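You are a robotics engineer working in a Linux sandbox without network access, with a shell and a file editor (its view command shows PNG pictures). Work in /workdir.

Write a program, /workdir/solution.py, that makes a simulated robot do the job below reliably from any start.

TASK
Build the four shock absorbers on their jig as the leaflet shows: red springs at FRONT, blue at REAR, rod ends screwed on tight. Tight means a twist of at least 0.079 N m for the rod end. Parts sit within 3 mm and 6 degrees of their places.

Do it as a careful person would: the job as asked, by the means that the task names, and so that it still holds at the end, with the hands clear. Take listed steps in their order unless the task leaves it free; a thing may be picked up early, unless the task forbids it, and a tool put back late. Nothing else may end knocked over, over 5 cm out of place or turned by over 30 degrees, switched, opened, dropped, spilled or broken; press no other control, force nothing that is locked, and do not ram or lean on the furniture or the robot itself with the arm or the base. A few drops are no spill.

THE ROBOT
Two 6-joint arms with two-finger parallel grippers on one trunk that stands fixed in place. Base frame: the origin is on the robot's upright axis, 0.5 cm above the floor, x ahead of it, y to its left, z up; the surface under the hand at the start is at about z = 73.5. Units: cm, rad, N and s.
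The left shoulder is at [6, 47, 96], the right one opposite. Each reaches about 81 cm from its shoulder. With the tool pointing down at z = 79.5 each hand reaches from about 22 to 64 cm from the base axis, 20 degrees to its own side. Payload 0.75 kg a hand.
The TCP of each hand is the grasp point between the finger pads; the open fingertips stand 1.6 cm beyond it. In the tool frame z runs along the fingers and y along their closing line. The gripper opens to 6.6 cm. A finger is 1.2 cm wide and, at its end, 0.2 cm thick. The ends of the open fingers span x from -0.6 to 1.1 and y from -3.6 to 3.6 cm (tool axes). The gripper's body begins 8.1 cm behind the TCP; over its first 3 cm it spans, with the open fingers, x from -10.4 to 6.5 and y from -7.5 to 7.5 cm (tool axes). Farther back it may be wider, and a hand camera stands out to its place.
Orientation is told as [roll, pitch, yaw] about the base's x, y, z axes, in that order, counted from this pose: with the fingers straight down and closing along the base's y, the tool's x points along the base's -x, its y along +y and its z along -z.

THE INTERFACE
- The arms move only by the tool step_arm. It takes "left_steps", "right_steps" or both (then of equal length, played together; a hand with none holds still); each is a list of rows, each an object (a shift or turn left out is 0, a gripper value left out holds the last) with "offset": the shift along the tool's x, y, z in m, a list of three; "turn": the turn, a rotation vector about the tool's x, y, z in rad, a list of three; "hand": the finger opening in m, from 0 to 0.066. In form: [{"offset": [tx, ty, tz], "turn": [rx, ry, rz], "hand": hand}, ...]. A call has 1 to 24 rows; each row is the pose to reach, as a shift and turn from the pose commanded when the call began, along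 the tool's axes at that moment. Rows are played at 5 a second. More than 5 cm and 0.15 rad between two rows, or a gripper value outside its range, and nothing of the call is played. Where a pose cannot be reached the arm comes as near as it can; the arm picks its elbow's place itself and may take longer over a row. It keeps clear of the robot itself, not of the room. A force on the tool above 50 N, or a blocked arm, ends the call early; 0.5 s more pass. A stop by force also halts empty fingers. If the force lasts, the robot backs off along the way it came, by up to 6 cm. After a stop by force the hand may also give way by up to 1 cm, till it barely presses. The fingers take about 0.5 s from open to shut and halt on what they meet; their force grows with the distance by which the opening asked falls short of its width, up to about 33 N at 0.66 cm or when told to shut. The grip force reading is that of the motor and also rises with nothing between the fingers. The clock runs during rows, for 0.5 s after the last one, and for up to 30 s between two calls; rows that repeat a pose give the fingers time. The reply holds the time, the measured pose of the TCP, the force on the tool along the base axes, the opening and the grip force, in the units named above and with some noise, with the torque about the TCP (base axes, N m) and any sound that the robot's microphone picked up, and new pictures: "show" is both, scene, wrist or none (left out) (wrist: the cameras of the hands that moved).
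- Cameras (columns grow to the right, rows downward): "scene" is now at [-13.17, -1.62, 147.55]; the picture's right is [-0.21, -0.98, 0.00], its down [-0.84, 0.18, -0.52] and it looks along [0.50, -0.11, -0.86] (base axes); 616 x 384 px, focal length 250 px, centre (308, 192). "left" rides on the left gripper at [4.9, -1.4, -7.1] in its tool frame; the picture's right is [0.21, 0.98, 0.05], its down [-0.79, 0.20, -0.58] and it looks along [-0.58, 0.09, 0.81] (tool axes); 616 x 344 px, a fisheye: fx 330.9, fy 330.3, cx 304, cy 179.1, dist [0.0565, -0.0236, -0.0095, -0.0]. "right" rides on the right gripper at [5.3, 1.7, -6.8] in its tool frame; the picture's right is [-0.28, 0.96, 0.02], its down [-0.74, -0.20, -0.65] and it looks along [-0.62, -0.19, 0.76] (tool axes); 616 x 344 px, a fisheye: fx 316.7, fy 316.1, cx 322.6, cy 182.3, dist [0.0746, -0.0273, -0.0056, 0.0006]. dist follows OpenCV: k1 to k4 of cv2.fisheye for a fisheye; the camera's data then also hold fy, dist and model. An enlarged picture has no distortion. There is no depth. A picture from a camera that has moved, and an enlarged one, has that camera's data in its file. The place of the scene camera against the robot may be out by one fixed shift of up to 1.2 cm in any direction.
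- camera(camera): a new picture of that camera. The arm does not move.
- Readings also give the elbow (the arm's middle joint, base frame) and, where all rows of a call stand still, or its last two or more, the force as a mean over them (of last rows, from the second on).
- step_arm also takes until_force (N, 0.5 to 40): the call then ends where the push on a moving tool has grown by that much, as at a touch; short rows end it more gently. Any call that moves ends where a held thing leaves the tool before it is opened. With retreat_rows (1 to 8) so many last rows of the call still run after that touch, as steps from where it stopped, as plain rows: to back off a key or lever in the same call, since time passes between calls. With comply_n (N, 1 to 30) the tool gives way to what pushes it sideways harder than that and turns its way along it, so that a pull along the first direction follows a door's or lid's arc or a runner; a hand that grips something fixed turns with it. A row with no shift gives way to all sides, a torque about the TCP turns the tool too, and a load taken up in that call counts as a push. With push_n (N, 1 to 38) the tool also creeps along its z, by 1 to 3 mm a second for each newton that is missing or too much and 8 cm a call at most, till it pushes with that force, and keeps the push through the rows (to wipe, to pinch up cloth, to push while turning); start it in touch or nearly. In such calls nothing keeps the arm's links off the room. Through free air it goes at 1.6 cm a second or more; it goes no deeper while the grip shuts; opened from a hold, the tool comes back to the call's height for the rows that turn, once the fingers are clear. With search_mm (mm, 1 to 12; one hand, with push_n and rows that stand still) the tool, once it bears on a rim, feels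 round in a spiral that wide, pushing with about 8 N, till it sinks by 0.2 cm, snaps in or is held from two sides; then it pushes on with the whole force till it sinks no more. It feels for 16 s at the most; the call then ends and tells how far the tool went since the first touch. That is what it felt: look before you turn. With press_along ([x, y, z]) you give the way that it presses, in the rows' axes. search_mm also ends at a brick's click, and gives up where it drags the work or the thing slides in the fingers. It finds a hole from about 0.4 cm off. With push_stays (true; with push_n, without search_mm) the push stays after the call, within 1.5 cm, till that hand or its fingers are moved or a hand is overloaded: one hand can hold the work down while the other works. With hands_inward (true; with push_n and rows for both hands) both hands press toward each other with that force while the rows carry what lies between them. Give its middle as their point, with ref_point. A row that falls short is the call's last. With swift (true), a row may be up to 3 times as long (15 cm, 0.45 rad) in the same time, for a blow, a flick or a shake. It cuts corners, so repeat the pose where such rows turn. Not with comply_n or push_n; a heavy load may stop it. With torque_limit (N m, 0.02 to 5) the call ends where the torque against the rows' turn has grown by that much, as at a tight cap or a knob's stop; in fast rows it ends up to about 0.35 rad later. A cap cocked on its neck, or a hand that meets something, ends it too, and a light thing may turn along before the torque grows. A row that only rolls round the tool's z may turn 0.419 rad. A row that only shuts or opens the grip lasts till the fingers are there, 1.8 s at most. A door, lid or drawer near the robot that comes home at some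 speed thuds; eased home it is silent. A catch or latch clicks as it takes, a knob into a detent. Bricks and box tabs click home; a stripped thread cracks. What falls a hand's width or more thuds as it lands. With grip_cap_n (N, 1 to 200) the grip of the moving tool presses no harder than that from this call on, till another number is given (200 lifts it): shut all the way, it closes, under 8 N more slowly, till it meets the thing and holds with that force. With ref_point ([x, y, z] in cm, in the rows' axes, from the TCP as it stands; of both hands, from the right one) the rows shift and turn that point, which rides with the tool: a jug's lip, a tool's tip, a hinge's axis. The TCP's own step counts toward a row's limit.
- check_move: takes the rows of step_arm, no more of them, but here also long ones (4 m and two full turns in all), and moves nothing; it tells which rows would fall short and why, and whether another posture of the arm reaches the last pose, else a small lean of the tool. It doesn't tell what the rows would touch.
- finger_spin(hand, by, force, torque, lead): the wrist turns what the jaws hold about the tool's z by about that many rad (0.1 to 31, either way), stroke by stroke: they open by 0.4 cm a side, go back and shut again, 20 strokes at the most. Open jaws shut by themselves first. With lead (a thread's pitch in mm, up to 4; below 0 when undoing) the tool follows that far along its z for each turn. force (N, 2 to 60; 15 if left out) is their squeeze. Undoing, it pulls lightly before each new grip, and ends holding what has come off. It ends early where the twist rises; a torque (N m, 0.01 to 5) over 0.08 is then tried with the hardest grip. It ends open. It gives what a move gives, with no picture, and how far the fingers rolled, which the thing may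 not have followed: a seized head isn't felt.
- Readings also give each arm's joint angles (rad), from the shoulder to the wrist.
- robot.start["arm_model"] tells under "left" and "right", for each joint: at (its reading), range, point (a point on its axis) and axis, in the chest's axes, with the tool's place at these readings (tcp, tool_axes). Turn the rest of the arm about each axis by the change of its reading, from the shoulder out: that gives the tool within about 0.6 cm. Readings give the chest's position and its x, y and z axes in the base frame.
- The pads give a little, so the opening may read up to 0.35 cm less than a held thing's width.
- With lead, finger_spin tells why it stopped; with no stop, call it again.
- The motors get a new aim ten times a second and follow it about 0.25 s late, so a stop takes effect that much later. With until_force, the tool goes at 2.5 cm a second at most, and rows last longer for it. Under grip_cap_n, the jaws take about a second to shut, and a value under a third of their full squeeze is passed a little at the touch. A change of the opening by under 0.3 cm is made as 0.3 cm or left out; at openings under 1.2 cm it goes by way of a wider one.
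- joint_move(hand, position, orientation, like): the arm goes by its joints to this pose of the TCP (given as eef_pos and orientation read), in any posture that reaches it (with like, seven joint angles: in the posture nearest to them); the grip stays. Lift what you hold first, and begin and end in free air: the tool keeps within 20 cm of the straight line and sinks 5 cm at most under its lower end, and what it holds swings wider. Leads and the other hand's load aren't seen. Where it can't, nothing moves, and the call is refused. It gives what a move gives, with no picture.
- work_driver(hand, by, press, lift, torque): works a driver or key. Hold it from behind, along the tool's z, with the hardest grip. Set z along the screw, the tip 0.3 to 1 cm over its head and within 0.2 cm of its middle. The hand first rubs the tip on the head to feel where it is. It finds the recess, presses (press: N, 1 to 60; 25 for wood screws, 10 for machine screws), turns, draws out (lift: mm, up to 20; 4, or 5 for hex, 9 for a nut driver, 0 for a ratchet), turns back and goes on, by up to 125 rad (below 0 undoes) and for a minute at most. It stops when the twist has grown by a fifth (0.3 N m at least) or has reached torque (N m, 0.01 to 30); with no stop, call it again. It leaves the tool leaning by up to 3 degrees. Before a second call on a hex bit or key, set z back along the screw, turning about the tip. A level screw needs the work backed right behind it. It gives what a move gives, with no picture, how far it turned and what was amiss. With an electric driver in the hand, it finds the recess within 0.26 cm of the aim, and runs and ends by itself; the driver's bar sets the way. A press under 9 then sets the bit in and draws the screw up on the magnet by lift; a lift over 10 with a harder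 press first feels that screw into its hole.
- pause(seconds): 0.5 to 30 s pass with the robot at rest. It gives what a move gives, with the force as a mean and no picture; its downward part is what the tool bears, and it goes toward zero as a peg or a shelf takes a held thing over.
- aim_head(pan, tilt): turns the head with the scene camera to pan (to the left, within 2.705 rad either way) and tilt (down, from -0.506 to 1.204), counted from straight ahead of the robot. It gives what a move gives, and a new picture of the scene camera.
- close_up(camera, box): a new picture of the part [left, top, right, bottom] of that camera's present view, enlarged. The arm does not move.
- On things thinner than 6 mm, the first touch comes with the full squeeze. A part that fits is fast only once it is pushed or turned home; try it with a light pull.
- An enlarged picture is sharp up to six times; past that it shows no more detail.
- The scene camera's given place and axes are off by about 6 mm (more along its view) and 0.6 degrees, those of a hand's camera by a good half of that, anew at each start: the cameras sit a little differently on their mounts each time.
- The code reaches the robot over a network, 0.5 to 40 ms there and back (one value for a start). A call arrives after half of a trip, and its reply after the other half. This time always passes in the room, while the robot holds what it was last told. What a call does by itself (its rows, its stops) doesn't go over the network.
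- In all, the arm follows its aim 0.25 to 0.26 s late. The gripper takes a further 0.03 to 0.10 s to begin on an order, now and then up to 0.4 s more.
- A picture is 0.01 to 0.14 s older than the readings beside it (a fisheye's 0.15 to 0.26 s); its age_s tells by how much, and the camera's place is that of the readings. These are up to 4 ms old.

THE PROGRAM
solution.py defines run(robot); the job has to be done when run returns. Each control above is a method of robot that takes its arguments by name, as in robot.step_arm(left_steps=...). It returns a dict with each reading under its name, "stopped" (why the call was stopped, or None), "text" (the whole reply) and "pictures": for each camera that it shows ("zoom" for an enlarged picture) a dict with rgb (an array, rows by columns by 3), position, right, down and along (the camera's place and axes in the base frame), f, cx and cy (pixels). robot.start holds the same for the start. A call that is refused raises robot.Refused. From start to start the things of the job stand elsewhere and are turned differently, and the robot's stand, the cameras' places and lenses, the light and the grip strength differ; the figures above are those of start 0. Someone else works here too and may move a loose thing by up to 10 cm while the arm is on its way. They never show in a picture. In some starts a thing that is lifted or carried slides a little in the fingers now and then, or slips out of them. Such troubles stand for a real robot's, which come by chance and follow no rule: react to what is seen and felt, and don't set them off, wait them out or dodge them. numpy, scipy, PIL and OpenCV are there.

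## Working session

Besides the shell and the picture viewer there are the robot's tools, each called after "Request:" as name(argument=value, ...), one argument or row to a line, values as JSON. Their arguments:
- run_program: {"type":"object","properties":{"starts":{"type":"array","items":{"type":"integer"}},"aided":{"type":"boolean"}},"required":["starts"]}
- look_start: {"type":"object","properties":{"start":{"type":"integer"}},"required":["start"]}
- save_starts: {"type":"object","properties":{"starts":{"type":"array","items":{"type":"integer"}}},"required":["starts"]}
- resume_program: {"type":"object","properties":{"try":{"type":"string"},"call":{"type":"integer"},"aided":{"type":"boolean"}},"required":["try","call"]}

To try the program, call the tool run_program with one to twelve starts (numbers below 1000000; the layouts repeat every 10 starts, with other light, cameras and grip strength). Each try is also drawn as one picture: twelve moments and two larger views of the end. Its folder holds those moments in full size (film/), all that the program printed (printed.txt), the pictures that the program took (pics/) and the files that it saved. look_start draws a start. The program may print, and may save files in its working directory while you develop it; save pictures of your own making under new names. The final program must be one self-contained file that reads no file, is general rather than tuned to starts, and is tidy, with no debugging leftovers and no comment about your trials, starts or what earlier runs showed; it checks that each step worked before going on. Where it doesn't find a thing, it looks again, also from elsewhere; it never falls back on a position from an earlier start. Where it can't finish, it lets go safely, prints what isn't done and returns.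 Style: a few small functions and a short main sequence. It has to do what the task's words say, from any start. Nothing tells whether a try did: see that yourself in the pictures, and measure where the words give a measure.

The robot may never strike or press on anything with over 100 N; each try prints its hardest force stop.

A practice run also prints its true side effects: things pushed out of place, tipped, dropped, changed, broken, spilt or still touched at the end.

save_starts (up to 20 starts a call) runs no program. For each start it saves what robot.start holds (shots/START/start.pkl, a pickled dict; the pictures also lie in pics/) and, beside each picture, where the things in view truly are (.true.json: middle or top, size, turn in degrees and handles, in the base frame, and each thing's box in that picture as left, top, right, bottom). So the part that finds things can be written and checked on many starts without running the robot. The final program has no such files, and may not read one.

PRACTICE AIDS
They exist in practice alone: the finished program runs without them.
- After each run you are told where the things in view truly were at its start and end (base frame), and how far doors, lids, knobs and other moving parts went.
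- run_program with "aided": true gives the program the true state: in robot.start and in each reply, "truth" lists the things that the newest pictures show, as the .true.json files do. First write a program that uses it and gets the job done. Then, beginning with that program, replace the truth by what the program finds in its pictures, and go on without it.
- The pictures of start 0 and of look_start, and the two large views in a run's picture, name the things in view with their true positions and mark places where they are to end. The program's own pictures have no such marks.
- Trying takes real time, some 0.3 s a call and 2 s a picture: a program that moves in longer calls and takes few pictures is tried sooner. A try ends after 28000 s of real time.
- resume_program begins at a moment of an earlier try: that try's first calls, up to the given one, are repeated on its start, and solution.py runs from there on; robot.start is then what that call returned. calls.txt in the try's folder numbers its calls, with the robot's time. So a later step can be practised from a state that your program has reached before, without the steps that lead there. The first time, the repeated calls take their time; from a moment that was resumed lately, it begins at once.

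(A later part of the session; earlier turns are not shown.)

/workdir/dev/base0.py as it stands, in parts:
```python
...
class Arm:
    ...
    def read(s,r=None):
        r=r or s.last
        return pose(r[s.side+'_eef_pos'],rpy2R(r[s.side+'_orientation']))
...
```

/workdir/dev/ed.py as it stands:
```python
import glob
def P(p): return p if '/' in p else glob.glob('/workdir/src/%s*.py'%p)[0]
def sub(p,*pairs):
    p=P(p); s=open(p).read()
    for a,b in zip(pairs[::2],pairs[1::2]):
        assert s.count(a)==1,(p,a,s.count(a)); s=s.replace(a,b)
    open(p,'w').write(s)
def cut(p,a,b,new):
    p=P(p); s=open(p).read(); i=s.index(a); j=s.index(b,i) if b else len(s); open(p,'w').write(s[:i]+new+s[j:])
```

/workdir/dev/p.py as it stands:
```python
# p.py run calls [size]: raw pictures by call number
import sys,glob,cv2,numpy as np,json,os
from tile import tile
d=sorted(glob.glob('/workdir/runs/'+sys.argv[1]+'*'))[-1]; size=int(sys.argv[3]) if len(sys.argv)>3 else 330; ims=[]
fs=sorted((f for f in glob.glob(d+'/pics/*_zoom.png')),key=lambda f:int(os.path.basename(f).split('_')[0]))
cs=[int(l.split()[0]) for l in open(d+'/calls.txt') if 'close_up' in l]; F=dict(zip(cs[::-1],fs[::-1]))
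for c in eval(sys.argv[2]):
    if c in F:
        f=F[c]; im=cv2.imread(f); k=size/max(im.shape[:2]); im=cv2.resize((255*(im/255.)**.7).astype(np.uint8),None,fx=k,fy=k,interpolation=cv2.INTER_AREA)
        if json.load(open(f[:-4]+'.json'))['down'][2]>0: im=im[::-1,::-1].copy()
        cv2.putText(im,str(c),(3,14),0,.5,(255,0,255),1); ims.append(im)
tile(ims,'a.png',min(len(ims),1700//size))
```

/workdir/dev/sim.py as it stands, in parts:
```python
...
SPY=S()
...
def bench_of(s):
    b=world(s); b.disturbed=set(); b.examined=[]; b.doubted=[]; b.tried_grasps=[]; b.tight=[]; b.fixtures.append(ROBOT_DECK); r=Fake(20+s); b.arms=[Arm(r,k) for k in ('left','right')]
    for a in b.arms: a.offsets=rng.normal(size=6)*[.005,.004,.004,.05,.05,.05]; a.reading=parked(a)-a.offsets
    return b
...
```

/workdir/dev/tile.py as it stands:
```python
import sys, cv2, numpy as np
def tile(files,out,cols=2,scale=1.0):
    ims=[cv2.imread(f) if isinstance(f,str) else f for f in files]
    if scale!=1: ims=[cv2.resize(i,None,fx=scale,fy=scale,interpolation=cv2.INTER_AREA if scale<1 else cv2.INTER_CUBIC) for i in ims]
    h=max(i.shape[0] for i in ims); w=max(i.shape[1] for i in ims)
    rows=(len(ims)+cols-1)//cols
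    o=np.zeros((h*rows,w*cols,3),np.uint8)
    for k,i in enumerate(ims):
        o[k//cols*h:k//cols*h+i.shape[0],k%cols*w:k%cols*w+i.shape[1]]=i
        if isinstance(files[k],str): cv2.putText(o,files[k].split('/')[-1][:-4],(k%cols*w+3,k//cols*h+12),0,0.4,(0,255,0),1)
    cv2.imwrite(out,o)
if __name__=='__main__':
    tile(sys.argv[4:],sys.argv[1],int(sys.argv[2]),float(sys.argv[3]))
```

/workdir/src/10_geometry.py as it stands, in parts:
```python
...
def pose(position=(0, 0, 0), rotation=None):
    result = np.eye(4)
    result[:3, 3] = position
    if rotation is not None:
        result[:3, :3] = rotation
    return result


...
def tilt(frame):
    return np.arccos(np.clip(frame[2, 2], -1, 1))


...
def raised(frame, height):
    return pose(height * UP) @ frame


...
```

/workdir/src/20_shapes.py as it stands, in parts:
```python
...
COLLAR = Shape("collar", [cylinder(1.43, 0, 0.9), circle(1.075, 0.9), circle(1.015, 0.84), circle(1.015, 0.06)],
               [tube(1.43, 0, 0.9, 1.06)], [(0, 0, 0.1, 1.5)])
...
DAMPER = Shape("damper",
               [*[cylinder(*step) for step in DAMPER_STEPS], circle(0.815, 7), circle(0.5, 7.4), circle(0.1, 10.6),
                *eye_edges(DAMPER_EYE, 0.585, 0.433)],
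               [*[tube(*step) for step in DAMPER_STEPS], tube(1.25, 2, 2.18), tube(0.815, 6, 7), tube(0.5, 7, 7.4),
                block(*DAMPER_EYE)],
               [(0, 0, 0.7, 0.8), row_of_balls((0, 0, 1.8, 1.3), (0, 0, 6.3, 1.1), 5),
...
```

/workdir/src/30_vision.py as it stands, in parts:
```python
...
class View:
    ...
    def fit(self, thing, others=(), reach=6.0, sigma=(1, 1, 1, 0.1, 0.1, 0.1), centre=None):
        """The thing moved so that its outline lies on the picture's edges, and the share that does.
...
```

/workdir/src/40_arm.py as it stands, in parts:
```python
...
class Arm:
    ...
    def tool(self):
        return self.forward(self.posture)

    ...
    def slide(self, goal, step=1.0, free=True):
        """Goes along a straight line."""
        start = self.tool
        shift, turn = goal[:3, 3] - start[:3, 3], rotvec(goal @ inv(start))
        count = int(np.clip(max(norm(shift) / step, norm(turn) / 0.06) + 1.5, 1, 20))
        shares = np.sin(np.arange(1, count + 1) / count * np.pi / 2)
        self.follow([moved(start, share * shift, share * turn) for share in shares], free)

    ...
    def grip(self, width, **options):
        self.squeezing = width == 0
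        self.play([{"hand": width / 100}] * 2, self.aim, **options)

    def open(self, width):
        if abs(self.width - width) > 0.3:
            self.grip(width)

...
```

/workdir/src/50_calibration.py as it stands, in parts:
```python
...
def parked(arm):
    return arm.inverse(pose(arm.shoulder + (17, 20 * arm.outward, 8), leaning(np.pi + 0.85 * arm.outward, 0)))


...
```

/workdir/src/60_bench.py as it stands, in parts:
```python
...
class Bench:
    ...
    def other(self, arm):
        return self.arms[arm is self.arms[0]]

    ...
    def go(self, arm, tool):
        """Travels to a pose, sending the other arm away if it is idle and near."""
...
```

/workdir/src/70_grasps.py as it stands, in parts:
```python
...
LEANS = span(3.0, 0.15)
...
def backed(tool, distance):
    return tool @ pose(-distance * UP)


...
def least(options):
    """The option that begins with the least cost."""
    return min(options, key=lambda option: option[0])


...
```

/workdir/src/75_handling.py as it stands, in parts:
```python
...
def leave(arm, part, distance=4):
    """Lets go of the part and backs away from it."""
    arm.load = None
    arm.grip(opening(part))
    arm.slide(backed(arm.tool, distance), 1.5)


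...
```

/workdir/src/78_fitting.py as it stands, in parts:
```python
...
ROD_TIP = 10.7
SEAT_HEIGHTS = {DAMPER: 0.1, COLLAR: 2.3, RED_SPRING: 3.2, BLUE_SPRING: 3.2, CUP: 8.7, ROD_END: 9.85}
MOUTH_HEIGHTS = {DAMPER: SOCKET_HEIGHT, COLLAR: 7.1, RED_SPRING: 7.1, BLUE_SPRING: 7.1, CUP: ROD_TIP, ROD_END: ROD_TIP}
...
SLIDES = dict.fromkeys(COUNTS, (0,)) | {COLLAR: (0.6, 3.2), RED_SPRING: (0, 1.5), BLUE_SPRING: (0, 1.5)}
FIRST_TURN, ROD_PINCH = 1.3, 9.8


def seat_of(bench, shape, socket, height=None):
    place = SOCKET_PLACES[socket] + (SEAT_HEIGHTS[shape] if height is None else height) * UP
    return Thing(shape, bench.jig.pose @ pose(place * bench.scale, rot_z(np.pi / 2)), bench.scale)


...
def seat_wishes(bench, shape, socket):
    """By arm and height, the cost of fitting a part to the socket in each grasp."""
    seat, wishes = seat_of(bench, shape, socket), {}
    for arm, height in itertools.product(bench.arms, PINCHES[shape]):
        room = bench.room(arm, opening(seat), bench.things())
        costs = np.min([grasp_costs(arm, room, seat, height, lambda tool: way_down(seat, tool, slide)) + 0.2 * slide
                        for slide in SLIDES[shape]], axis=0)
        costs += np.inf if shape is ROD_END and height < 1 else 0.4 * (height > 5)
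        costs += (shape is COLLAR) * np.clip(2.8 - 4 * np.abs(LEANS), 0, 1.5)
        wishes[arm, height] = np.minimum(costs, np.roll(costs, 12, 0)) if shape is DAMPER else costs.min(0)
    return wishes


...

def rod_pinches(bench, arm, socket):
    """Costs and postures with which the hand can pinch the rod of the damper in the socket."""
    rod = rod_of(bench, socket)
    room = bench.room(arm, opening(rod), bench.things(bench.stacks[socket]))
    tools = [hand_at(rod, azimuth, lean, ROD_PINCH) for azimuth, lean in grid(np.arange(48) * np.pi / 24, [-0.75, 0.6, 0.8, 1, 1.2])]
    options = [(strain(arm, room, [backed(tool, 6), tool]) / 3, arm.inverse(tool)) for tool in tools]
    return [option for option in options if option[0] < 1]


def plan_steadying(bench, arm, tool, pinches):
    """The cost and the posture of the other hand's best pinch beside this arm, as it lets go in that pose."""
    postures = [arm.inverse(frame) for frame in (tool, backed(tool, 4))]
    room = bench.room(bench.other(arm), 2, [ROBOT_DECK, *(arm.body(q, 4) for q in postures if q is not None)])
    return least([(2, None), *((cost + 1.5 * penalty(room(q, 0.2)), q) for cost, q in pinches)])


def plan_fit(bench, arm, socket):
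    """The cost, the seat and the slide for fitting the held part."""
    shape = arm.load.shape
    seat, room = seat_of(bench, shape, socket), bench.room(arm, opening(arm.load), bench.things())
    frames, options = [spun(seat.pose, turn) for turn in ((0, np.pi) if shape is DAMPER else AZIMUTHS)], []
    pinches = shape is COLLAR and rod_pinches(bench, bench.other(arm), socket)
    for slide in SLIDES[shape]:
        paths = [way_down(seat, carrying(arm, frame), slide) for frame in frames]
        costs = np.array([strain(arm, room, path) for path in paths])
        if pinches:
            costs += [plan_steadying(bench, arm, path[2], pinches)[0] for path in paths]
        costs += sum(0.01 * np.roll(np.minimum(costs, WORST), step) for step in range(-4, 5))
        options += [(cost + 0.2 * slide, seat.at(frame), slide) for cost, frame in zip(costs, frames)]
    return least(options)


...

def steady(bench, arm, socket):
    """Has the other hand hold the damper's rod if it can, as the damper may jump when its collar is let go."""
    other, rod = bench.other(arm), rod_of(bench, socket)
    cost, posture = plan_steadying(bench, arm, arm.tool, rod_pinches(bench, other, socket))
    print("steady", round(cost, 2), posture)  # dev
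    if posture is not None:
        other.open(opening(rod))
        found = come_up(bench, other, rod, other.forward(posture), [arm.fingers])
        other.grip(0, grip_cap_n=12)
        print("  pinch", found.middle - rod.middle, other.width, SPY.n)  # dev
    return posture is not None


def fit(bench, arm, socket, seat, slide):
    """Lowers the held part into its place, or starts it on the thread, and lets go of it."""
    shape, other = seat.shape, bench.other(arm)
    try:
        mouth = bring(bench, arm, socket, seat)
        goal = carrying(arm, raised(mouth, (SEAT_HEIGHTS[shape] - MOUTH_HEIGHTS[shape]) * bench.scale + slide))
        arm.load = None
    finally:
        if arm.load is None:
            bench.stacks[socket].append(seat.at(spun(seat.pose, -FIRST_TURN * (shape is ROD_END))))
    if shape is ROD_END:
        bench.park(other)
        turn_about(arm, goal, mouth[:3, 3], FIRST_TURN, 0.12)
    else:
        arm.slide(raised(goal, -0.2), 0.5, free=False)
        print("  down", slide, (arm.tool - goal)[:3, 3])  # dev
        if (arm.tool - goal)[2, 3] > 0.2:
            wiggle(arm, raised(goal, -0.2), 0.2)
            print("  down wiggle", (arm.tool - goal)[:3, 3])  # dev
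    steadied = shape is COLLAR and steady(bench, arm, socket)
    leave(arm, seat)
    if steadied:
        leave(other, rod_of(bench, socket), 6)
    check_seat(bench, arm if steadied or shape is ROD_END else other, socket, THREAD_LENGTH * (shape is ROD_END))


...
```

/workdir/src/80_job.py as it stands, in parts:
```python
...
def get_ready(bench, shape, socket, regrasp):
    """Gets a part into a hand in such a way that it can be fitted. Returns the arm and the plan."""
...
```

View /workdir/dev/a.png

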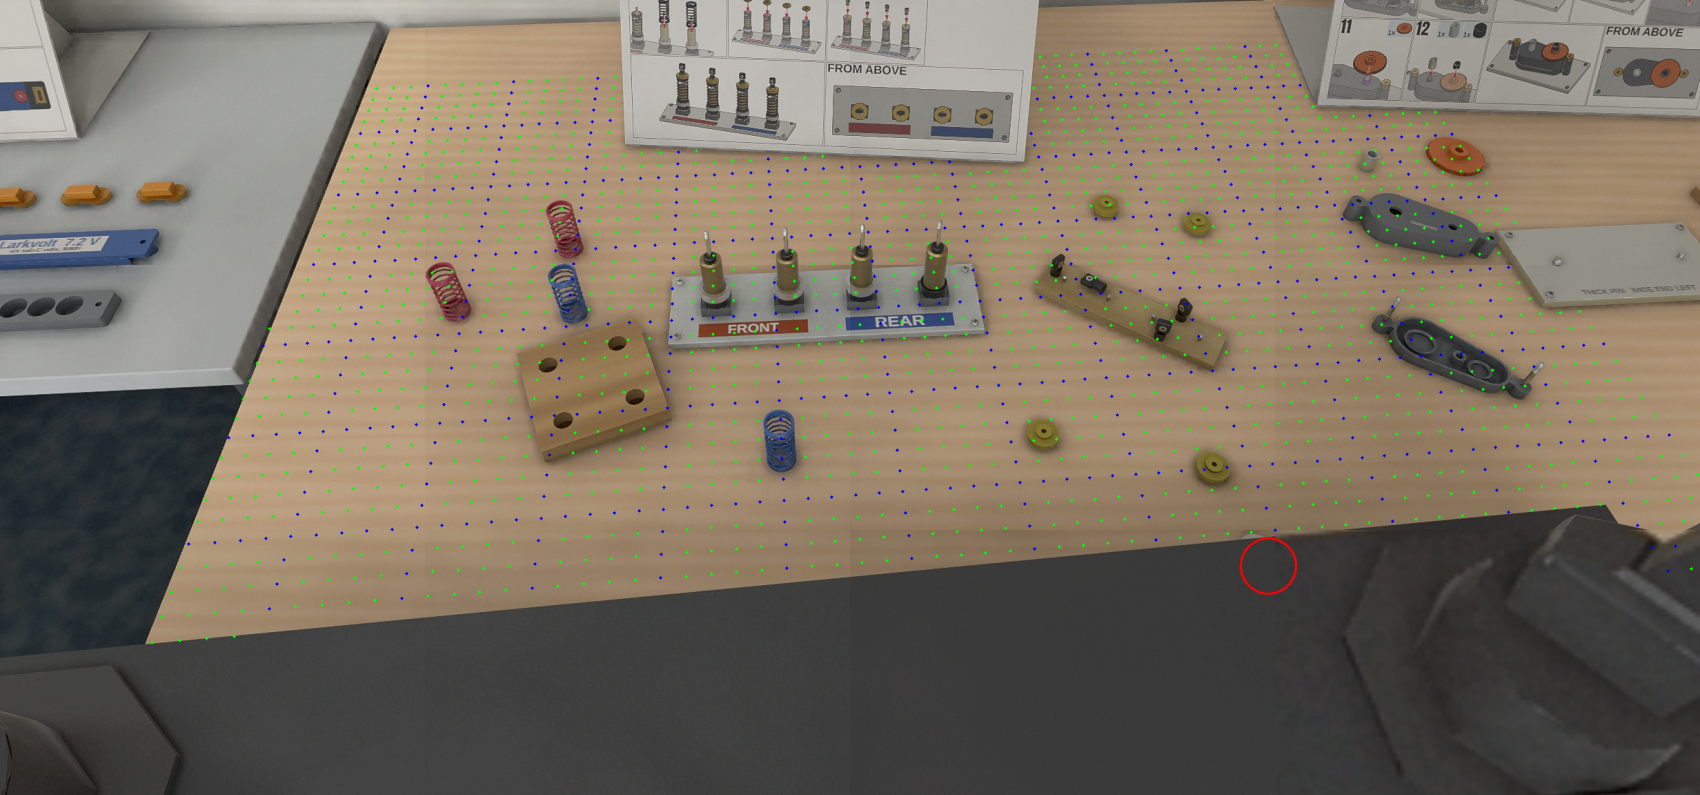

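```bash
cd /workdir/dev; ./lg 052_start67 "collar 1 try 0" 62 | cut -c1-150 | grep -v "^ l \[\|^ r \["; echo ......; ./lg 052_start67 "collar 3 try 0" 30 | cut -c1-150| grep -v "^ l \[\|^ r \["; grep -n -E "^ *(35[5-9]|36[0-2]) " ../runs/052_start67/calls.txt | cut -c1-220
```

```text
-- collar 1 try 0 call 225 t 310
fetch collar 0.54
take right collar [195. 43.] 0.45 [38.12 -11.96 73.95] off [0.08 -0.14 -0.17] miss [-0.03 -0.04 0.01] 2.92 q2 1.83 251
 load moved [0.17 0.21 0.09] 1.0 0.77 253
 plan right 1 0.29 1.33
-- ready collar 1 call 253 t 337
 watch [0.6 0. 32.]
 peck [0.03 0.01 -0.7]
 down 0.6 [0.02 -0.05 -0.15]
steady 2 None
seat collar 1 [0. 0. -0.] 0.76 0.76 276
-- collar 2 try 0 call 276 t 364
fetch collar 0.54
take right collar [210. 43.] 0.45 [64.37 -48.98 74.04] off [0.17 -0.09 -0.08] miss [-0.05 -0.05 -0.01] 2.92 q2 1.34 286
 plan right 2 0.32 1.33
-- ready collar 2 call 288 t 380
 watch [0.6 0. 32.]
 load moved [-0.07 0.02 -0.38] 2.0 0.69 295
 peck [-0.09 -0.14 -0.99]
 down 0.6 [0.14 0.07 -0.19]
steady 2 None
seat collar 2 [-0.01 -0. -0.] 0.74 0.74 311
-- collar 0 try 0 call 311 t 405
fetch collar 0.54
Setback: the collar is not where it was expected
 sigma=(1, 1, 1, lean, lean, turn), centre=thing.middle))
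-- collar 0 try 1 call 316 t 413
fetch collar 0.54
take right collar [150. 43.] 0.45 [45.68 -24.19 74.] off [0.16 -0.06 -0.12] miss [0.03 -0. -0.] 2.94 q2 1.65 339
 plan right 0 2.34 1.33
-- ready collar 0 call 341 t 437
 peck [0.18 0.19 -0.5]
 down 0.6 [0.07 0.02 -0.2]
steady 2 None
seat collar 0 [-0.38 0.03 0.09] 0.33 0.33 362
Setback: the collar does not show in its seat
-- collar 0 try 2 call 362 t 460
seat collar 0 [-0.32 0.36 2.23] 0.41 0.32 371
seat collar 0 [0.05 0.14 0.39] 0.47 0.32 377
seat damper 0 [0.38 -0.48 0.26] 0.2 0.2 383
seat damper 0 [0.1 0.35 -0.62] 0.26 0.26 390
-- damper 0 try 0 call 390 t 499
around [61.99 -22.73 74.96] [(array([63.93, -18.2 , 74.83]), np.float64(0.73)), (array([58.53, -23.33, 79.98]), np.float64(0.3))] 406
around [58. 0. 73.64] [(array([63.93, -18.2 , 74.83]), np.float64(0.73)), (array([46.38, 7.98, 74.83]), np.float64(0.51))] 411
around [58. -20. 73.64] [(array([63.93, -18.2 , 74.83]), np.float64(0.73)), (array([46.38, 7.98, 74.83]), np.float64(0.51))] 416
around [58. 20. 73.64] [(array([63.93, -18.2 , 74.83]), np.float64(0.73)), (array([46.88, 8.79, 74.83]), np.float64(0.71))] 420
around [58. -40. 73.64] [(array([63.93, -18.2 , 74.83]), np.float64(0.73)), (array([46.88, 8.79, 74.83]), np.float64(0.71))] 424
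around [40. 0. 73.64] [(array([63.39, -17.85, 74.82]), np.float64(0.76)), (array([46.88, 8.79, 74.83]), np.float64(0.71))] 428
around [40. -20. 73.64] [(array([63.39, -17.85, 74.82]), np.float64(0.76)), (array([46.88, 8.79, 74.83]), np.float64(0.71))] 432
around [40. 20. 73.64] [(array([63.39, -17.85, 74.82]), np.float64(0.76)), (array([46.88, 8.79, 74.83]), np.float64(0.71))] 436
around [40. -40. 73.64] [(array([63.39, -17.85, 74.82]), np.float64(0.76)), (array([46.88, 8.79, 74.83]), np.float64(0.71))] 440
seat damper 0 [0.39 -0.5 -0.58] 0.19 0.19 443
seat damper 0 [0.01 0.02 -0.57] 0.26 0.26 449
......
-- collar 3 try 0 call 1154 t 1993
fetch collar 0.62
take right collar [255. 43.] 0.45 [63.16 -33.26 74.06] off [0.25 -0.16 -0.06] miss [0.07 -0.02 0.05] 2.98 q2 0.95 1162
 load moved [0.27 0.07 -0.01] 0.0 0.78 1164
 plan right 3 0.15 1.33
-- ready collar 3 call 1164 t 2006
 peck [0.02 -0.08 -0.85]
 down 0.6 [0.02 -0.09 -0.12]
steady 2 None
seat collar 3 [-0.36 -0.38 0.43] 0.44 0.26 1185
Setback: the collar does not show in its seat
-- collar 3 try 1 call 1185 t 2028
seat collar 3 [-0.26 0.3 0.75] 0.37 0.33 1194
seat collar 3 [0.17 0.22 -0.02] 0.42 0.29 1200
-- red spring 1 try 0 call 1200 t 2051
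fetch red spring 0.46
take right red spring [210. 46.] 3.4 [59.58 -0.47 76.63] off [0.31 -0.04 -0.15] miss [-0.04 -0.05 -0.] 2.71 q2 0.71 1223
 plan right 1 0.09 1.03
-- ready red spring 1 call 1225 t 2075
 watch [0.8 0. 8.]
 peck [0.09 -0.01 -0.82]
 down 0 [0.12 0.07 0.]
seat red spring 1 [0.09 0.01 0.02] 0.64 0.64 1245
-- blue spring 2 try 0 call 1245 t 2098
355:355 451.2 s close_up
356:356 453.5 s step_arm
357:357 453.5 s close_up
358:358 453.7 s close_up
359:359 456.9 s step_arm
360:360 458.1 s step_arm
361:361 459.8 s step_arm
362:362 459.8 s close_up
```

```bash
cd /workdir/dev; grep -h "^steady" ../runs/05[12]*/log.txt | awk '{print $2, ($3=="None")}' | sort | uniq -c | sort -k2 -n | tail -12; for d in ../runs/05[12]*; do echo $d $(grep -h "^steady" $d/log.txt | awk '{printf "%s%s ", $2, ($3=="None"?"N":"")}'); done; python3 p.py 052_start67 '[355,356,357,358,362,366,370,1180,1181,1185,1189]' 280
```

```text
      1 0.21 0
      1 0.22 0
      1 0.24 0
      1 0.28 0
      2 0.3 0
      1 0.37 0
      1 0.45 0
      1 0.49 0
      1 0.53 0
      1 0.77 0
      1 1.04 0
     12 2 1
../runs/051_start52 0.0 0.11 0.02 2N
../runs/051_start53 0.28 0.06 0.0 0.0
../runs/051_start54 0.21 1.04 0.0 0.22
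../runs/051_start56 0.0 0.0 0.11 0.0
../runs/051_start57 2N 2N 2N 2N
../runs/051_start58 0.3 0.07 0.37 0.1
../runs/051_start59 0.13 0.06 0.14 0.0
../runs/051_start61 0.49 0.12 0.0 2N
../runs/052_start62 0.0 0.11 0.0 2N
../runs/052_start63 0.06 0.0 0.0 0.0
../runs/052_start64 0.14 0.77 0.0 0.53
../runs/052_start65 0.24 0.03 0.0
../runs/052_start66 0.0 0.0 0.17 0.0
../runs/052_start67 2N 2N 2N 2N
../runs/052_start68 0.3 0.07 0.45 0.11
../runs/052_start69 0.17 0.17 0.0 0.0
../runs/052_start70 0.0 0.03 0.0 0.0
../runs/052_start71 0.0 0.12 0.01 2N
```

View /workdir/dev/a.png

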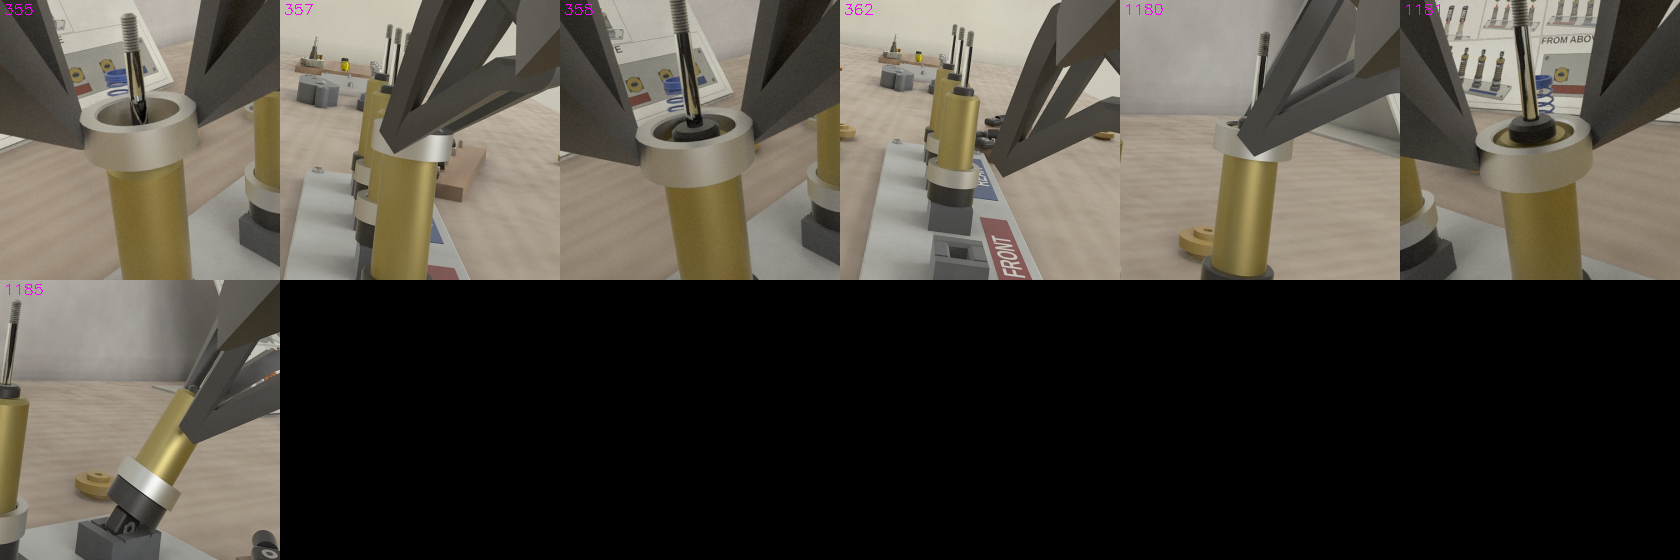

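```bash
cd /workdir/dev; ls -t *.py *.md *.txt 2>/dev/null | head -40 | tr '\n' ' '; echo; ls -d ../runs/0[34]* ../runs/050* | sed 's/.*runs\///' | tr '\n' ' '; for r in 043 044 045 046 047 048 049 050; do d=$(ls -d ../runs/${r}_* | head -1); echo; echo "== $d"; sed -n '/^    finally:$/,$p' $d/solution.py | sed -n '/pickle.dump((REC/,$p' | tail -n +2 | grep -v "^STATE" | cut -c1-260 | head -8; done
```

```text
t13.py s_b.txt s_a.txt sim4.py lib.py sim.py spy.py sim3d.py o2.txt o1.txt sim3.py t12.py tfind.py tseat.py mkseats.py t11.py m5.py t10.py t9.py t8.py t7.py t6.py pans.py t3.py t5.py t4.py m9.py m8.py t2.py t1.py sim2.py m7.py m7_soft.py mv.py res.py m6.py state.py sv2.py t_rod.py p.py 
030_start9 031_start9 032_start0 032_start3 032_start42 032_start45 033_start0 034_start3 035_start3 036_start41 036_start42 036_start44 036_start47 037_start41 038_start41 039_start41 040_start3 040_start41 040_start44 040_start51 041_start41 041_start46 041_start48 041_start49 042_start41 042_start46 042_start48 042_start49 043_start41 043_start46 043_start48 043_start49 044_start41 044_start46 044_start48 044_start49 045_start41 045_start46 045_start48 045_start49 046_start41 046_start46 046_start48 046_start49 047_start10 047_start13 047_start15 047_start19 048_start10 048_start13 048_start15 048_start19 049_start12 049_start16 049_start18 049_start19 050_start100 050_start101 050_start102 050_start103 050_start104 050_start105 050_start106 050_start107 050_start108 050_start109 050_start112 050_start117 
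== ../runs/043_start41
LIMIT=1500; IDLE=200
STEPS = [(DAMPER, 1), (COLLAR, 1), (DAMPER, 3), (COLLAR, 3)]
rng = np.random.default_rng(1)
def bring_forward(bench): pass
def fit(bench, arm, socket, seat, slide, _fit=fit):
    if seat.shape is not COLLAR: return _fit(bench, arm, socket, seat, slide)
    other = bench.other(arm); damper = bench.stacks[socket][0]
    mouth = bring(bench, arm, socket, seat)

== ../runs/044_start41
LIMIT=1500; IDLE=200
STEPS = [(DAMPER, 1), (COLLAR, 1), (DAMPER, 3), (COLLAR, 3)]
rng = np.random.default_rng(1)
def state_at(cam, point):
    cam.look(point, 7)
    return [(t['name'][:4], t['centre'], t.get('tilt'), t['yaw']) for t in SPY.truth if norm((t['centre'] - point)[:2]) < 2]
def bring_forward(bench):
    if bench.stacks[1] or bench.tight: return

== ../runs/045_start41
LIMIT=1500; IDLE=200
STEPS = [(DAMPER, 1), (COLLAR, 1), (DAMPER, 3), (COLLAR, 3)]
rng = np.random.default_rng(1)
def state_at(cam, point):
    cam.look(point, 7)
    return [(t['name'][:4], t['centre'], t.get('tilt'), t['yaw']) for t in SPY.truth if norm((t['centre'] - point)[:2]) < 2]
def bring_forward(bench): pass
def fit(bench, arm, socket, seat, slide, _fit=fit):

== ../runs/046_start41
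LIMIT=1500; IDLE=200
STEPS = [(DAMPER, 1), (COLLAR, 1), (DAMPER, 3), (COLLAR, 3)]
rng = np.random.default_rng(1)
def state_at(cam, point):
    cam.look(point, 7)
    return [(t['name'][:4], t['centre'], t.get('tilt'), t['yaw']) for t in SPY.truth if norm((t['centre'] - point)[:2]) < 2]
def bring_forward(bench): pass
def fit(bench, arm, socket, seat, slide, _fit=fit):

== ../runs/047_start10
LIMIT=1500; IDLE=200
STEPS = [(DAMPER, 1), (DAMPER, 2), (COLLAR, 1), (COLLAR, 2)]
rng = np.random.default_rng(1)
def state_at(cam, point):
    cam.look(point, 7)
    return [(t['name'][:4], t['centre'], t.get('tilt'), t['yaw']) for t in SPY.truth if norm((t['centre'] - point)[:2]) < 2]
def bring_forward(bench): pass
def steady(bench, arm, socket, _steady=steady):

== ../runs/048_start10
LIMIT=1500; IDLE=200
STEPS = [(DAMPER, 1), (DAMPER, 2), (COLLAR, 1), (COLLAR, 2)]
rng = np.random.default_rng(1)
def state_at(cam, point):
    cam.look(point, 7)
    return [(t['name'][:4], t['centre'], t.get('tilt'), t['yaw']) for t in SPY.truth if norm((t['centre'] - point)[:2]) < 2]
def bring_forward(bench): pass
def steady(bench, arm, socket, _steady=steady):

== ../runs/049_start12
LIMIT=1500; IDLE=200
STEPS = [(DAMPER, 1), (DAMPER, 2), (COLLAR, 1), (COLLAR, 2)]
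rng = np.random.default_rng(1)
def state_at(cam, point):
    cam.look(point, 7)
    return [(t['name'][:4], t['centre'], t.get('tilt'), t['yaw']) for t in SPY.truth if norm((t['centre'] - point)[:2]) < 2]
def bring_forward(bench): pass
def fit(bench, arm, socket, seat, slide, _fit=fit):

== ../runs/050_start100
LIMIT=500; IDLE=200
def main(robot):
    b = set_up(robot)
    if b:
        mark(b, 'set'); overview(b); mark(b, '')
        T = {}
        for _, _, ts in SPY.seen:
            for t in ts: T[tuple(t['centre'])] = t['name']
```

```bash
cd /workdir/dev; for r in 041 042 043 044 045 046 049; do d=$(ls -d ../runs/${r}_* | head -1); echo; echo "== $d"; sed -n '/^    finally:$/,$p' $d/solution.py | sed -n '/pickle.dump((REC/,$p' | sed -n '/mouth = bring/,$p' | tail -n +2 | grep -v "^STATE" | sed '/^def main/,$d' | cut -c1-200 | head -24; cat ../runs/${r}_*/printed.txt | grep '^!' | cut -c1-130 | head -9; done
```

```text
== ../runs/041_start41
    home = carrying(arm, raised(mouth, (SEAT_HEIGHTS[COLLAR] - MOUTH_HEIGHTS[COLLAR]) * bench.scale))
    arm.load = None; bench.stacks[socket].append(seat)
    def gone(stage, k):
        other.look(damper.middle, 7)
        near = [t for t in SPY.truth if norm((t['centre'] - damper.middle)[:2]) < 2]
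        print(k, stage, (arm.tool - home)[:3, 3], arm.reply[arm.side + '_force'], [(t['name'][:4], t['centre'], t.get('tilt')) for t in near], SPY.n)
        if any(t['name'] == 'damper' for t in near): return False
        print('! gone', socket, k, stage)
        for _ in range(4):
            SPY.camera(camera='scene'); print(SPY.clock, [(t['name'][:4], t['centre'], t.get('tilt'), t['yaw']) for t in SPY.truth if t['name'] in ('damper', 'preload collar')])
        return True
    for k in range(12 if slide < 1 else 1):
        side = np.r_[rng.normal(0, .1, 2), 0] * (k > 0)
        if k:
            arm.settle(raised(home, -.05), .1, 2); arm.grip(0); arm.slide(raised(home, 4), 1, free=False)
        arm.slide(moved(raised(home, slide - .2), side), .5, free=False)
        if gone('down', k): break
        arm.grip(opening(seat))
        if gone('open', k): break
        arm.slide(backed(arm.tool, 4), 1.5)
        if gone('back', k): break
    else: return print('! fine', socket, k)
    arm.grip(opening(seat)); arm.slide(backed(arm.tool, 3), 1.5)
! gone 1 4 down @ 378 ready collar 1
! fine 2 11 @ 527 ready collar 2
! done @ 746 collar 3 try 7
! fine 1 0 @ 529 ready collar 1
! gone 2 4 open @ 615 ready collar 2
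! fine 3 11 @ 1100 ready collar 3
! done @ 1109 ready collar 3
! fine 1 11 @ 515 ready collar 1
! gone 3 1 open @ 665 ready collar 3

== ../runs/042_start41
    home = carrying(arm, raised(mouth, (SEAT_HEIGHTS[COLLAR] - MOUTH_HEIGHTS[COLLAR]) * bench.scale))
    arm.load = None; bench.stacks[socket].append(seat)
    def gone(stage, k):
        other.look(damper.middle, 7)
        near = [t for t in SPY.truth if norm((t['centre'] - damper.middle)[:2]) < 2]
        print(k, stage, (arm.tool - home)[:3, 3], arm.reply[arm.side + '_force'], [(t['name'][:4], t['centre'], t.get('tilt'), t['yaw']) for t in near], SPY.n)
        if any(t['name'] == 'damper' for t in near): return False
        print('! gone', socket, k, stage)
        return True
    try:
        for k in range(25):
            side = np.r_[rng.normal(0, .07, 2), 0] * (k > 0)
            if k:
                arm.slide(raised(home, .5), .5, free=False); arm.settle(raised(home, -.05), .1, 2); arm.grip(0); arm.slide(raised(home, 2), 1, free=False)
            arm.slide(moved(raised(home, - .25), side), .5, free=False)
            if gone('down', k): break
            arm.grip(opening(seat))
            if gone('open', k): break
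        else: print('! fine', socket, k)
    except Setback as e: print('! stop', k, e)
    arm.grip(opening(seat)); arm.slide(backed(arm.tool, 3), 1.5)
! fine 1 24 @ 413 ready collar 1
! gone 3 12 open @ 598 ready collar 3
! done @ 609 ready collar 3
! gone 1 0 open @ 199 ready collar 1
! gone 3 6 open @ 376 ready collar 3
! done @ 388 ready collar 3
! gone 1 15 open @ 287 ready collar 1
! fine 3 24 @ 586 ready collar 3
! done @ 597 ready collar 3

== ../runs/043_start41
    home = carrying(arm, raised(mouth, (SEAT_HEIGHTS[COLLAR] - MOUTH_HEIGHTS[COLLAR]) * bench.scale))
    arm.load = None; bench.stacks[socket].append(seat)
    def gone(stage, k):
        other.look(damper.middle, 7)
        near = [t for t in SPY.truth if norm((t['centre'] - damper.middle)[:2]) < 2]
        print(k, stage, (arm.tool - home)[:3, 3], arm.reply[arm.side + '_force'], [(t['name'][:4], t['centre'], t.get('tilt'), t['yaw']) for t in near], SPY.n)
        if any(t['name'] == 'damper' for t in near): return False
        print('! gone', socket, k, stage)
        return True
    try:
        for k in range(25):
            side = np.r_[rng.normal(0, .07, 2), 0] * (k > 0)
            if k:
                arm.settle(raised(home, .05), .1, 2); arm.grip(0, grip_cap_n=200); arm.slide(raised(home, 2), 1, free=False)
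            arm.slide(moved(raised(home, .3), side), .5, free=False)
            if gone('down', k): break
            w = arm.width; arm.grip(0, grip_cap_n=2); print('soft', w, arm.width, arm.reply[arm.side + '_grip_force'], SPY.clock)
            arm.play([{"hand": x / 100} for x in (arm.width + .3, arm.width + .6, opening(seat))], arm.aim); print('opened', arm.width, SPY.clock)
            if gone('open', k): break
        else: print('! fine', socket, k)
    except Setback as e: print('! stop', k, e)
    arm.grip(opening(seat)); arm.slide(backed(arm.tool, 3), 1.5)
! gone 1 7 open @ 245 ready collar 1
! gone 3 1 open @ 345 ready collar 3
! done @ 356 ready collar 3
! gone 1 5 open @ 234 ready collar 1
! gone 3 3 open @ 434 ready collar 3
! done @ 445 ready collar 3
! gone 1 11 open @ 266 ready collar 1
! fine 3 24 @ 571 ready collar 3
! done @ 581 ready collar 3

== ../runs/044_start41
    home = carrying(arm, raised(mouth, (SEAT_HEIGHTS[COLLAR] - MOUTH_HEIGHTS[COLLAR]) * bench.scale))
    arm.load = None; bench.stacks[socket].append(seat)
    def gone(stage, k):
        near = state_at(other, damper.middle)
        print(k, stage, (arm.tool - home)[:3, 3], arm.width, near, SPY.n)
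        if any(t[0] == 'damp' for t in near): return False
        print('! gone', socket, k, stage)
        return True
    try:
        for k in range(45 if socket == 1 else 30):
            side = np.r_[rng.normal(0, .07, 2), 0] * (k > 0)
            if k and socket == 1:
                arm.grip(0); arm.slide(moved(raised(home, 3), np.clip(3 * side, -.3, .3)), 1, free=False); arm.grip(opening(damper))
                if gone('rock', k): break
                continue
            if k:
                arm.settle(raised(home, .1), .1, 2); arm.grip(0)
            arm.slide(moved(raised(home, 2.8), side), 1, free=False)
            if gone('down', k): break
            arm.grip(opening(seat))
            if gone('open', k): break
        else: print('! fine', socket, k)
    except Setback as e: print('! stop', k, e)
    arm.grip(opening(seat)); arm.slide(backed(arm.tool, 3), 1.5)
! table fine @ 207 damper 1 try 0
! fine 1 44 @ 500 ready collar 1
! gone 3 5 open @ 616 ready collar 3
! done @ 626 ready collar 3
! table gone 57 [] @ 204 damper 1 try 0
! gone 1 1 rock @ 324 ready collar 1
! fine 3 29 @ 641 ready collar 3
! done @ 653 ready collar 3
! table fine @ 205 damper 1 try 0

== ../runs/045_start41
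    home = carrying(arm, raised(mouth, (SEAT_HEIGHTS[COLLAR] - MOUTH_HEIGHTS[COLLAR]) * bench.scale))
    arm.load = None; bench.stacks[socket].append(seat)
    def gone(stage, k):
        near = state_at(other, damper.middle)
        print(k, stage, (arm.tool - home)[:3, 3], arm.width, near, SPY.n, SPY.clock)
        if any(t[0] == 'damp' for t in near): return False
        print('! gone', socket, k, stage)
        return True
    try:
        for k in range(30):
            side = np.r_[rng.normal(0, .05, 2), 0] * (k > 0)
            if k:
                arm.settle(raised(home, .15), .1, 2); arm.grip(0)
            arm.slide(moved(raised(home, 3.3 * bench.scale), side), 1, free=False)
            w = arm.width; arm.grip(w - .1)
            if gone('down', k): break
            arm.play([{"hand": x / 100, "offset": [0, 0, z]} for x, z in ((w + .5, -.0003), (1, 0), (1, 0), (1, 0), (1, 0))], arm.aim)
            if gone('pulse', k): break
            arm.grip(opening(seat))
            if gone('open', k): break
        else: print('! fine', socket, k)
    except Setback as e: print('! stop', k, e)
    arm.grip(opening(seat)); arm.slide(backed(arm.tool, 3), 1.5)
! gone 1 4 open @ 224 ready collar 1
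! fine 3 29 @ 583 ready collar 3
! done @ 594 ready collar 3
! gone 1 7 pulse @ 228 ready collar 1
! fine 3 29 @ 698 ready collar 3
! done @ 710 ready collar 3
! gone 1 2 pulse @ 199 ready collar 1
! gone 3 1 open @ 337 ready collar 3
! done @ 346 ready collar 3

== ../runs/046_start41
    home = carrying(arm, raised(mouth, (SEAT_HEIGHTS[COLLAR] - MOUTH_HEIGHTS[COLLAR]) * bench.scale))
    arm.load = None; bench.stacks[socket].append(seat)
    def gone(stage, k):
        near = state_at(other, damper.middle)
        print(k, stage, (arm.tool - home)[:3, 3], arm.width, near, SPY.n, SPY.clock)
        if any(t[0] == 'damp' for t in near): return False
        print('! gone', socket, k, stage)
        return True
    try:
        for k in range(30):
            side = np.r_[rng.normal(0, .05, 2), 0] * (k > 0)
            if k:
                arm.settle(raised(home, .2), .1, 2); arm.grip(0, grip_cap_n=3); arm.grip(0, grip_cap_n=200); arm.slide(raised(home, .8), 1, free=False)
            arm.slide(moved(raised(home, .1), side), .5, free=False)
            if gone('down', k): break
            arm.grip(0, grip_cap_n=2)
            arm.slide(moved(raised(home, -.2), side), .1, free=False)
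            if gone('press', k): break
            arm.play([{"hand": (arm.width + x) / 100} for x in (.3, .6)], arm.aim)
            if gone('open', k): break
        else: print('! fine', socket, k)
    except Setback as e: print('! stop', k, e)
    arm.grip(opening(seat)); arm.slide(backed(arm.tool, 3), 1.5)
! gone 1 16 open @ 349 ready collar 1
! gone 3 4 open @ 484 ready collar 3
! done @ 494 ready collar 3
! gone 1 3 open @ 201 ready collar 1
! gone 3 15 open @ 554 ready collar 3
! done @ 566 ready collar 3
! gone 1 5 open @ 239 ready collar 1
! gone 3 18 open @ 542 ready collar 3
! done @ 553 ready collar 3

== ../runs/049_start12
! done @ 50 
! fine 1 35 @ 361 ready collar 1
! fine 2 35 @ 530 ready collar 2
! done @ 541 ready collar 2
! fine 1 35 @ 383 ready collar 1
! fine 2 35 @ 580 ready collar 2
! done @ 590 ready collar 2
! fine 1 35 @ 329 ready collar 1
! fine 2 35 @ 493 ready collar 2
```

```bash
cd /workdir/dev; export OMP_NUM_THREADS=1 OPENBLAS_NUM_THREADS=1; rm -rf bak_052; cp -r ../src bak_052
python3 - <<'EOF'
from ed import *
sub('78','''        costs += (shape is COLLAR) * np.clip(2.8 - 4 * np.abs(LEANS), 0, 1.5)
''','''        if shape is COLLAR and rod_pinches(bench, bench.other(arm), socket, 0.6):
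            costs += np.clip(2.8 - 4 * np.abs(LEANS), 0, 1.5)
        elif shape is COLLAR:
            costs += np.where(np.abs(LEANS) < STEEP, 4 * np.abs(LEANS), UNSTEADY)
''',
'''FIRST_TURN, ROD_PINCH = 1.3, 9.8
''','''FIRST_TURN, ROD_PINCH = 1.3, 9.8
# A damper may jump when its collar is let go. So the other hand pinches its rod, or else the collar is held
# so steeply that the gripper's body, this far behind the TCP, comes down on the rod. To do neither costs dearly.
STEEP, PALM, UNSTEADY = 0.25, 8.1, 7.0
''',
'def rod_pinches(bench, arm, socket):','def rod_pinches(bench, arm, socket, limit=1.0):',
'if option[0] < 1]','if option[0] < limit]',
'''    return least([(2, None), *((cost''','''    alone = 0.6 + 0.5 * abs(tool[:, 1] @ bench.jig.pose[:, 1]) if steep(tool) else UNSTEADY
    return least([(alone, None), *((cost''',
'''def plan_steadying(''','''def steep(tool):
    return tilt(tool) > np.pi - STEEP


def plan_steadying(''',
'''    pinches = shape is COLLAR and rod_pinches(bench, bench.other(arm), socket)
''','''    pinches = rod_pinches(bench, bench.other(arm), socket) if shape is COLLAR else []
''',
'''        if pinches:
''','''        if shape is COLLAR:
''',
'''    """Has the other hand hold the damper's rod if it can, as the damper may jump when its collar is let go."""''',
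'''    """Keeps the damper from jumping. Returns whether the other hand does so. home is the tool pose at the seat."""''',
'def steady(bench, arm, socket):','def steady(bench, arm, socket, home):',
'''    return posture is not None
''','''    elif steep(home):
        rise = (ROD_TIP - SEAT_HEIGHTS[COLLAR]) * bench.scale
        arm.grip(0, grip_cap_n=2)
        arm.slide(raised(home, foot[2] + rise - backed(home, PALM)[2, 3] - 0.2), 0.25, free=False)
        print("  cover", backed(arm.tool, PALM)[2, 3] - foot[2] - rise, (arm.tool - home)[:3, 3], SPY.n)  # dev
    return posture is not None
''')
sub('78','def steady(bench, arm, socket, home):','def steady(bench, arm, socket, tool, tip):',
'''    """Keeps the damper from jumping. Returns whether the other hand does so. home is the tool pose at the seat."""''',
'''    """Keeps the damper, whose tip is at that height, from jumping. Returns whether the other hand does so."""''',
'''    elif steep(home):
        rise = (ROD_TIP - SEAT_HEIGHTS[COLLAR]) * bench.scale
        arm.grip(0, grip_cap_n=2)
        arm.slide(raised(home, foot[2] + rise - backed(home, PALM)[2, 3] - 0.2), 0.25, free=False)
        print("  cover", backed(arm.tool, PALM)[2, 3] - foot[2] - rise, (arm.tool - home)[:3, 3], SPY.n)  # dev
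''','''    elif steep(tool):
        arm.grip(0, grip_cap_n=2)
        arm.slide(raised(tool, tip - backed(tool, PALM)[2, 3] - 0.2), 0.25, free=False)
        print("  cover", backed(arm.tool, PALM)[2, 3] - tip, (arm.tool - tool)[:3, 3], SPY.n)  # dev
''',
'''    steadied = shape is COLLAR and steady(bench, arm, socket)
    leave(arm, seat)
''','''    tip = mouth[2, 3] + (ROD_TIP - MOUTH_HEIGHTS[shape]) * bench.scale
    steadied = shape is COLLAR and steady(bench, arm, socket, goal, tip)
    leave(arm, seat, 10 if shape is COLLAR and steep(goal) else 4)
''')
EOF
cat > sim5.py <<'EOF'
# collars only
exec(open('sim.py').read().split("if __name__")[0])
_p=print
def print(*a,**k):
    w=str(a[0]).strip()
    if w=='steady': sys.stdout.write('st%s%s '%(a[1],'N'*(a[2] is None)))
    elif w=='cover': sys.stdout.write('cover%.1f '%a[2][2])
    elif w not in('pinch','watch'): _p(*a,**k)
for s in map(int,sys.argv[1:]):
    b=bench_of(s); b.stacks=[[seat_of(b,DAMPER,j)] for j in range(4)]; b.loose=[p for p in b.loose if p.shape is not DAMPER]; sys.stdout.write('\nL%d: '%s)
    for k in (1,2,0,3):
        try: arm,plan=get_ready(b,COLLAR,k,False); fit(b,arm,k,*plan); sys.stdout.write('y%.1f sl%.1f'%(abs(arm.tool[:,1]@b.jig.pose[:,1]),plan[1]))
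        except Setback as e:
            _p('FAIL',str(e)[:40],[(f.name,f.lineno) for f in traceback.extract_tb(e.__traceback__)][1:])
            for a in b.arms: a.load=None; a.reading=parked(a)-a.offsets
        sys.stdout.write(' | ')
EOF
timeout 300 python3 sim5.py 7 1 2 4 8 > s_a.txt 2>&1 & timeout 300 python3 sim5.py 0 3 5 6 9 > s_b.txt 2>&1; wait; cat s_a.txt s_b.txt
```

```text
L7: f0.95 R0.45/0 p1.19 st0.6N cover-1.7 y0.0 sl0.6 | f0.96 R0.45/0 p1.19 st0.6N cover-1.7 y0.0 sl0.6 | f0.54 R0.45/43 p5.75 put[30.  0.] f0.54 R0.45/43 p5.75 put[34. -8.] f0.54 R0.45/43 p5.75 st3.65 y1.0 sl0.6 | f0.96 R0.45/0 p1.18 st0.6N cover-1.7 y0.0 sl0.6 | 
L1: f0.54 R0.45/43 p1.3 st0.13 y0.9 sl0.6 | f0.57 R0.45/43 p1.45 st0.16 y0.3 sl3.2 | f5.79 L0.45/40 p0.24 st0.01 y0.1 sl0.6 | finf FAIL no collar can be picked up [('get_ready', 129), ('fetch', 83)]  | 
L2: f0.54 R0.45/43 p1.16 st0.0 y0.3 sl3.2 | f0.54 R0.45/43 p1.08 st0.09 y0.0 sl3.2 | f0.54 R0.45/43 p0.43 st0.03 y1.0 sl0.6 | f0.89 R0.45/0 p0.8 st0.6N cover-2.7 y0.0 sl0.6 | 
L4: f0.54 R0.45/43 p0.5 st0.16 y1.0 sl0.6 | f0.55 R0.45/43 p1.69 st2.05 y1.0 sl0.6 | f0.85 R0.45/43 p0.67 st0.0 y1.0 sl0.6 | f1.06 R0.45/0 p1.3 st0.6N cover-1.7 y0.0 sl0.6 | 
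L8: f0.55 L0.45/43 p0.57 st0.08 y1.0 sl0.6 | f0.54 R0.45/43 p1.08 st0.09 y0.0 sl3.2 | f0.61 R0.45/43 p0.73 st0.08 y1.0 sl0.6 | f1.1 R0.45/32 p0.42 st0.12 y0.6 sl0.6 | 
L0: f0.54 R0.45/43 p0.43 st0.1 y1.0 sl0.6 | f0.54 R0.45/43 p1.23 st0.06 y0.9 sl0.6 | f1.13 R0.45/43 p1.13 st0.09 y0.9 sl3.2 | f0.55 R0.45/43 p0.19 st0.0 y0.0 sl0.6 | 
L3: f0.55 L0.45/43 p0.55 st0.08 y1.0 sl0.6 | f0.56 L0.45/43 p0.43 st0.08 y1.0 sl0.6 | f0.86 R0.45/49 p0.49 st0.0 y1.0 sl0.6 | f0.55 R0.45/43 p0.19 st0.0 y0.0 sl0.6 | 
L5: f0.55 R0.45/43 p0.53 st0.16 y1.0 sl0.6 | f0.55 R0.45/43 p1.38 st0.0 y0.3 sl3.2 | f0.71 R0.45/43 p0.51 st0.0 y1.0 sl0.6 | f0.76 R0.45/34 p0.72 st0.42 y0.3 sl0.6 | 
L6: f1.5 R0.45/52 p1.06 st0.12 y0.9 sl3.2 | f0.54 R0.45/43 p1.21 st0.0 y0.3 sl3.2 | f2.37 R0.45/26 pinf put[34.  0.] f0.54 L0.45/43 p0.51 st0.18 y0.0 sl0.6 | f0.54 R0.45/43 p0.33 st0.02 y0.0 sl0.6 | 
L9: f0.54 L0.45/43 p0.48 st0.07 y1.0 sl0.6 | f0.55 L0.45/43 p0.33 st0.0 y0.9 sl0.6 | f2.18 R0.45/52 p1.11 st0.0 y0.9 sl3.2 | f0.54 R0.45/43 p0.22 st0.0 y0.0 sl0.6 | 
```

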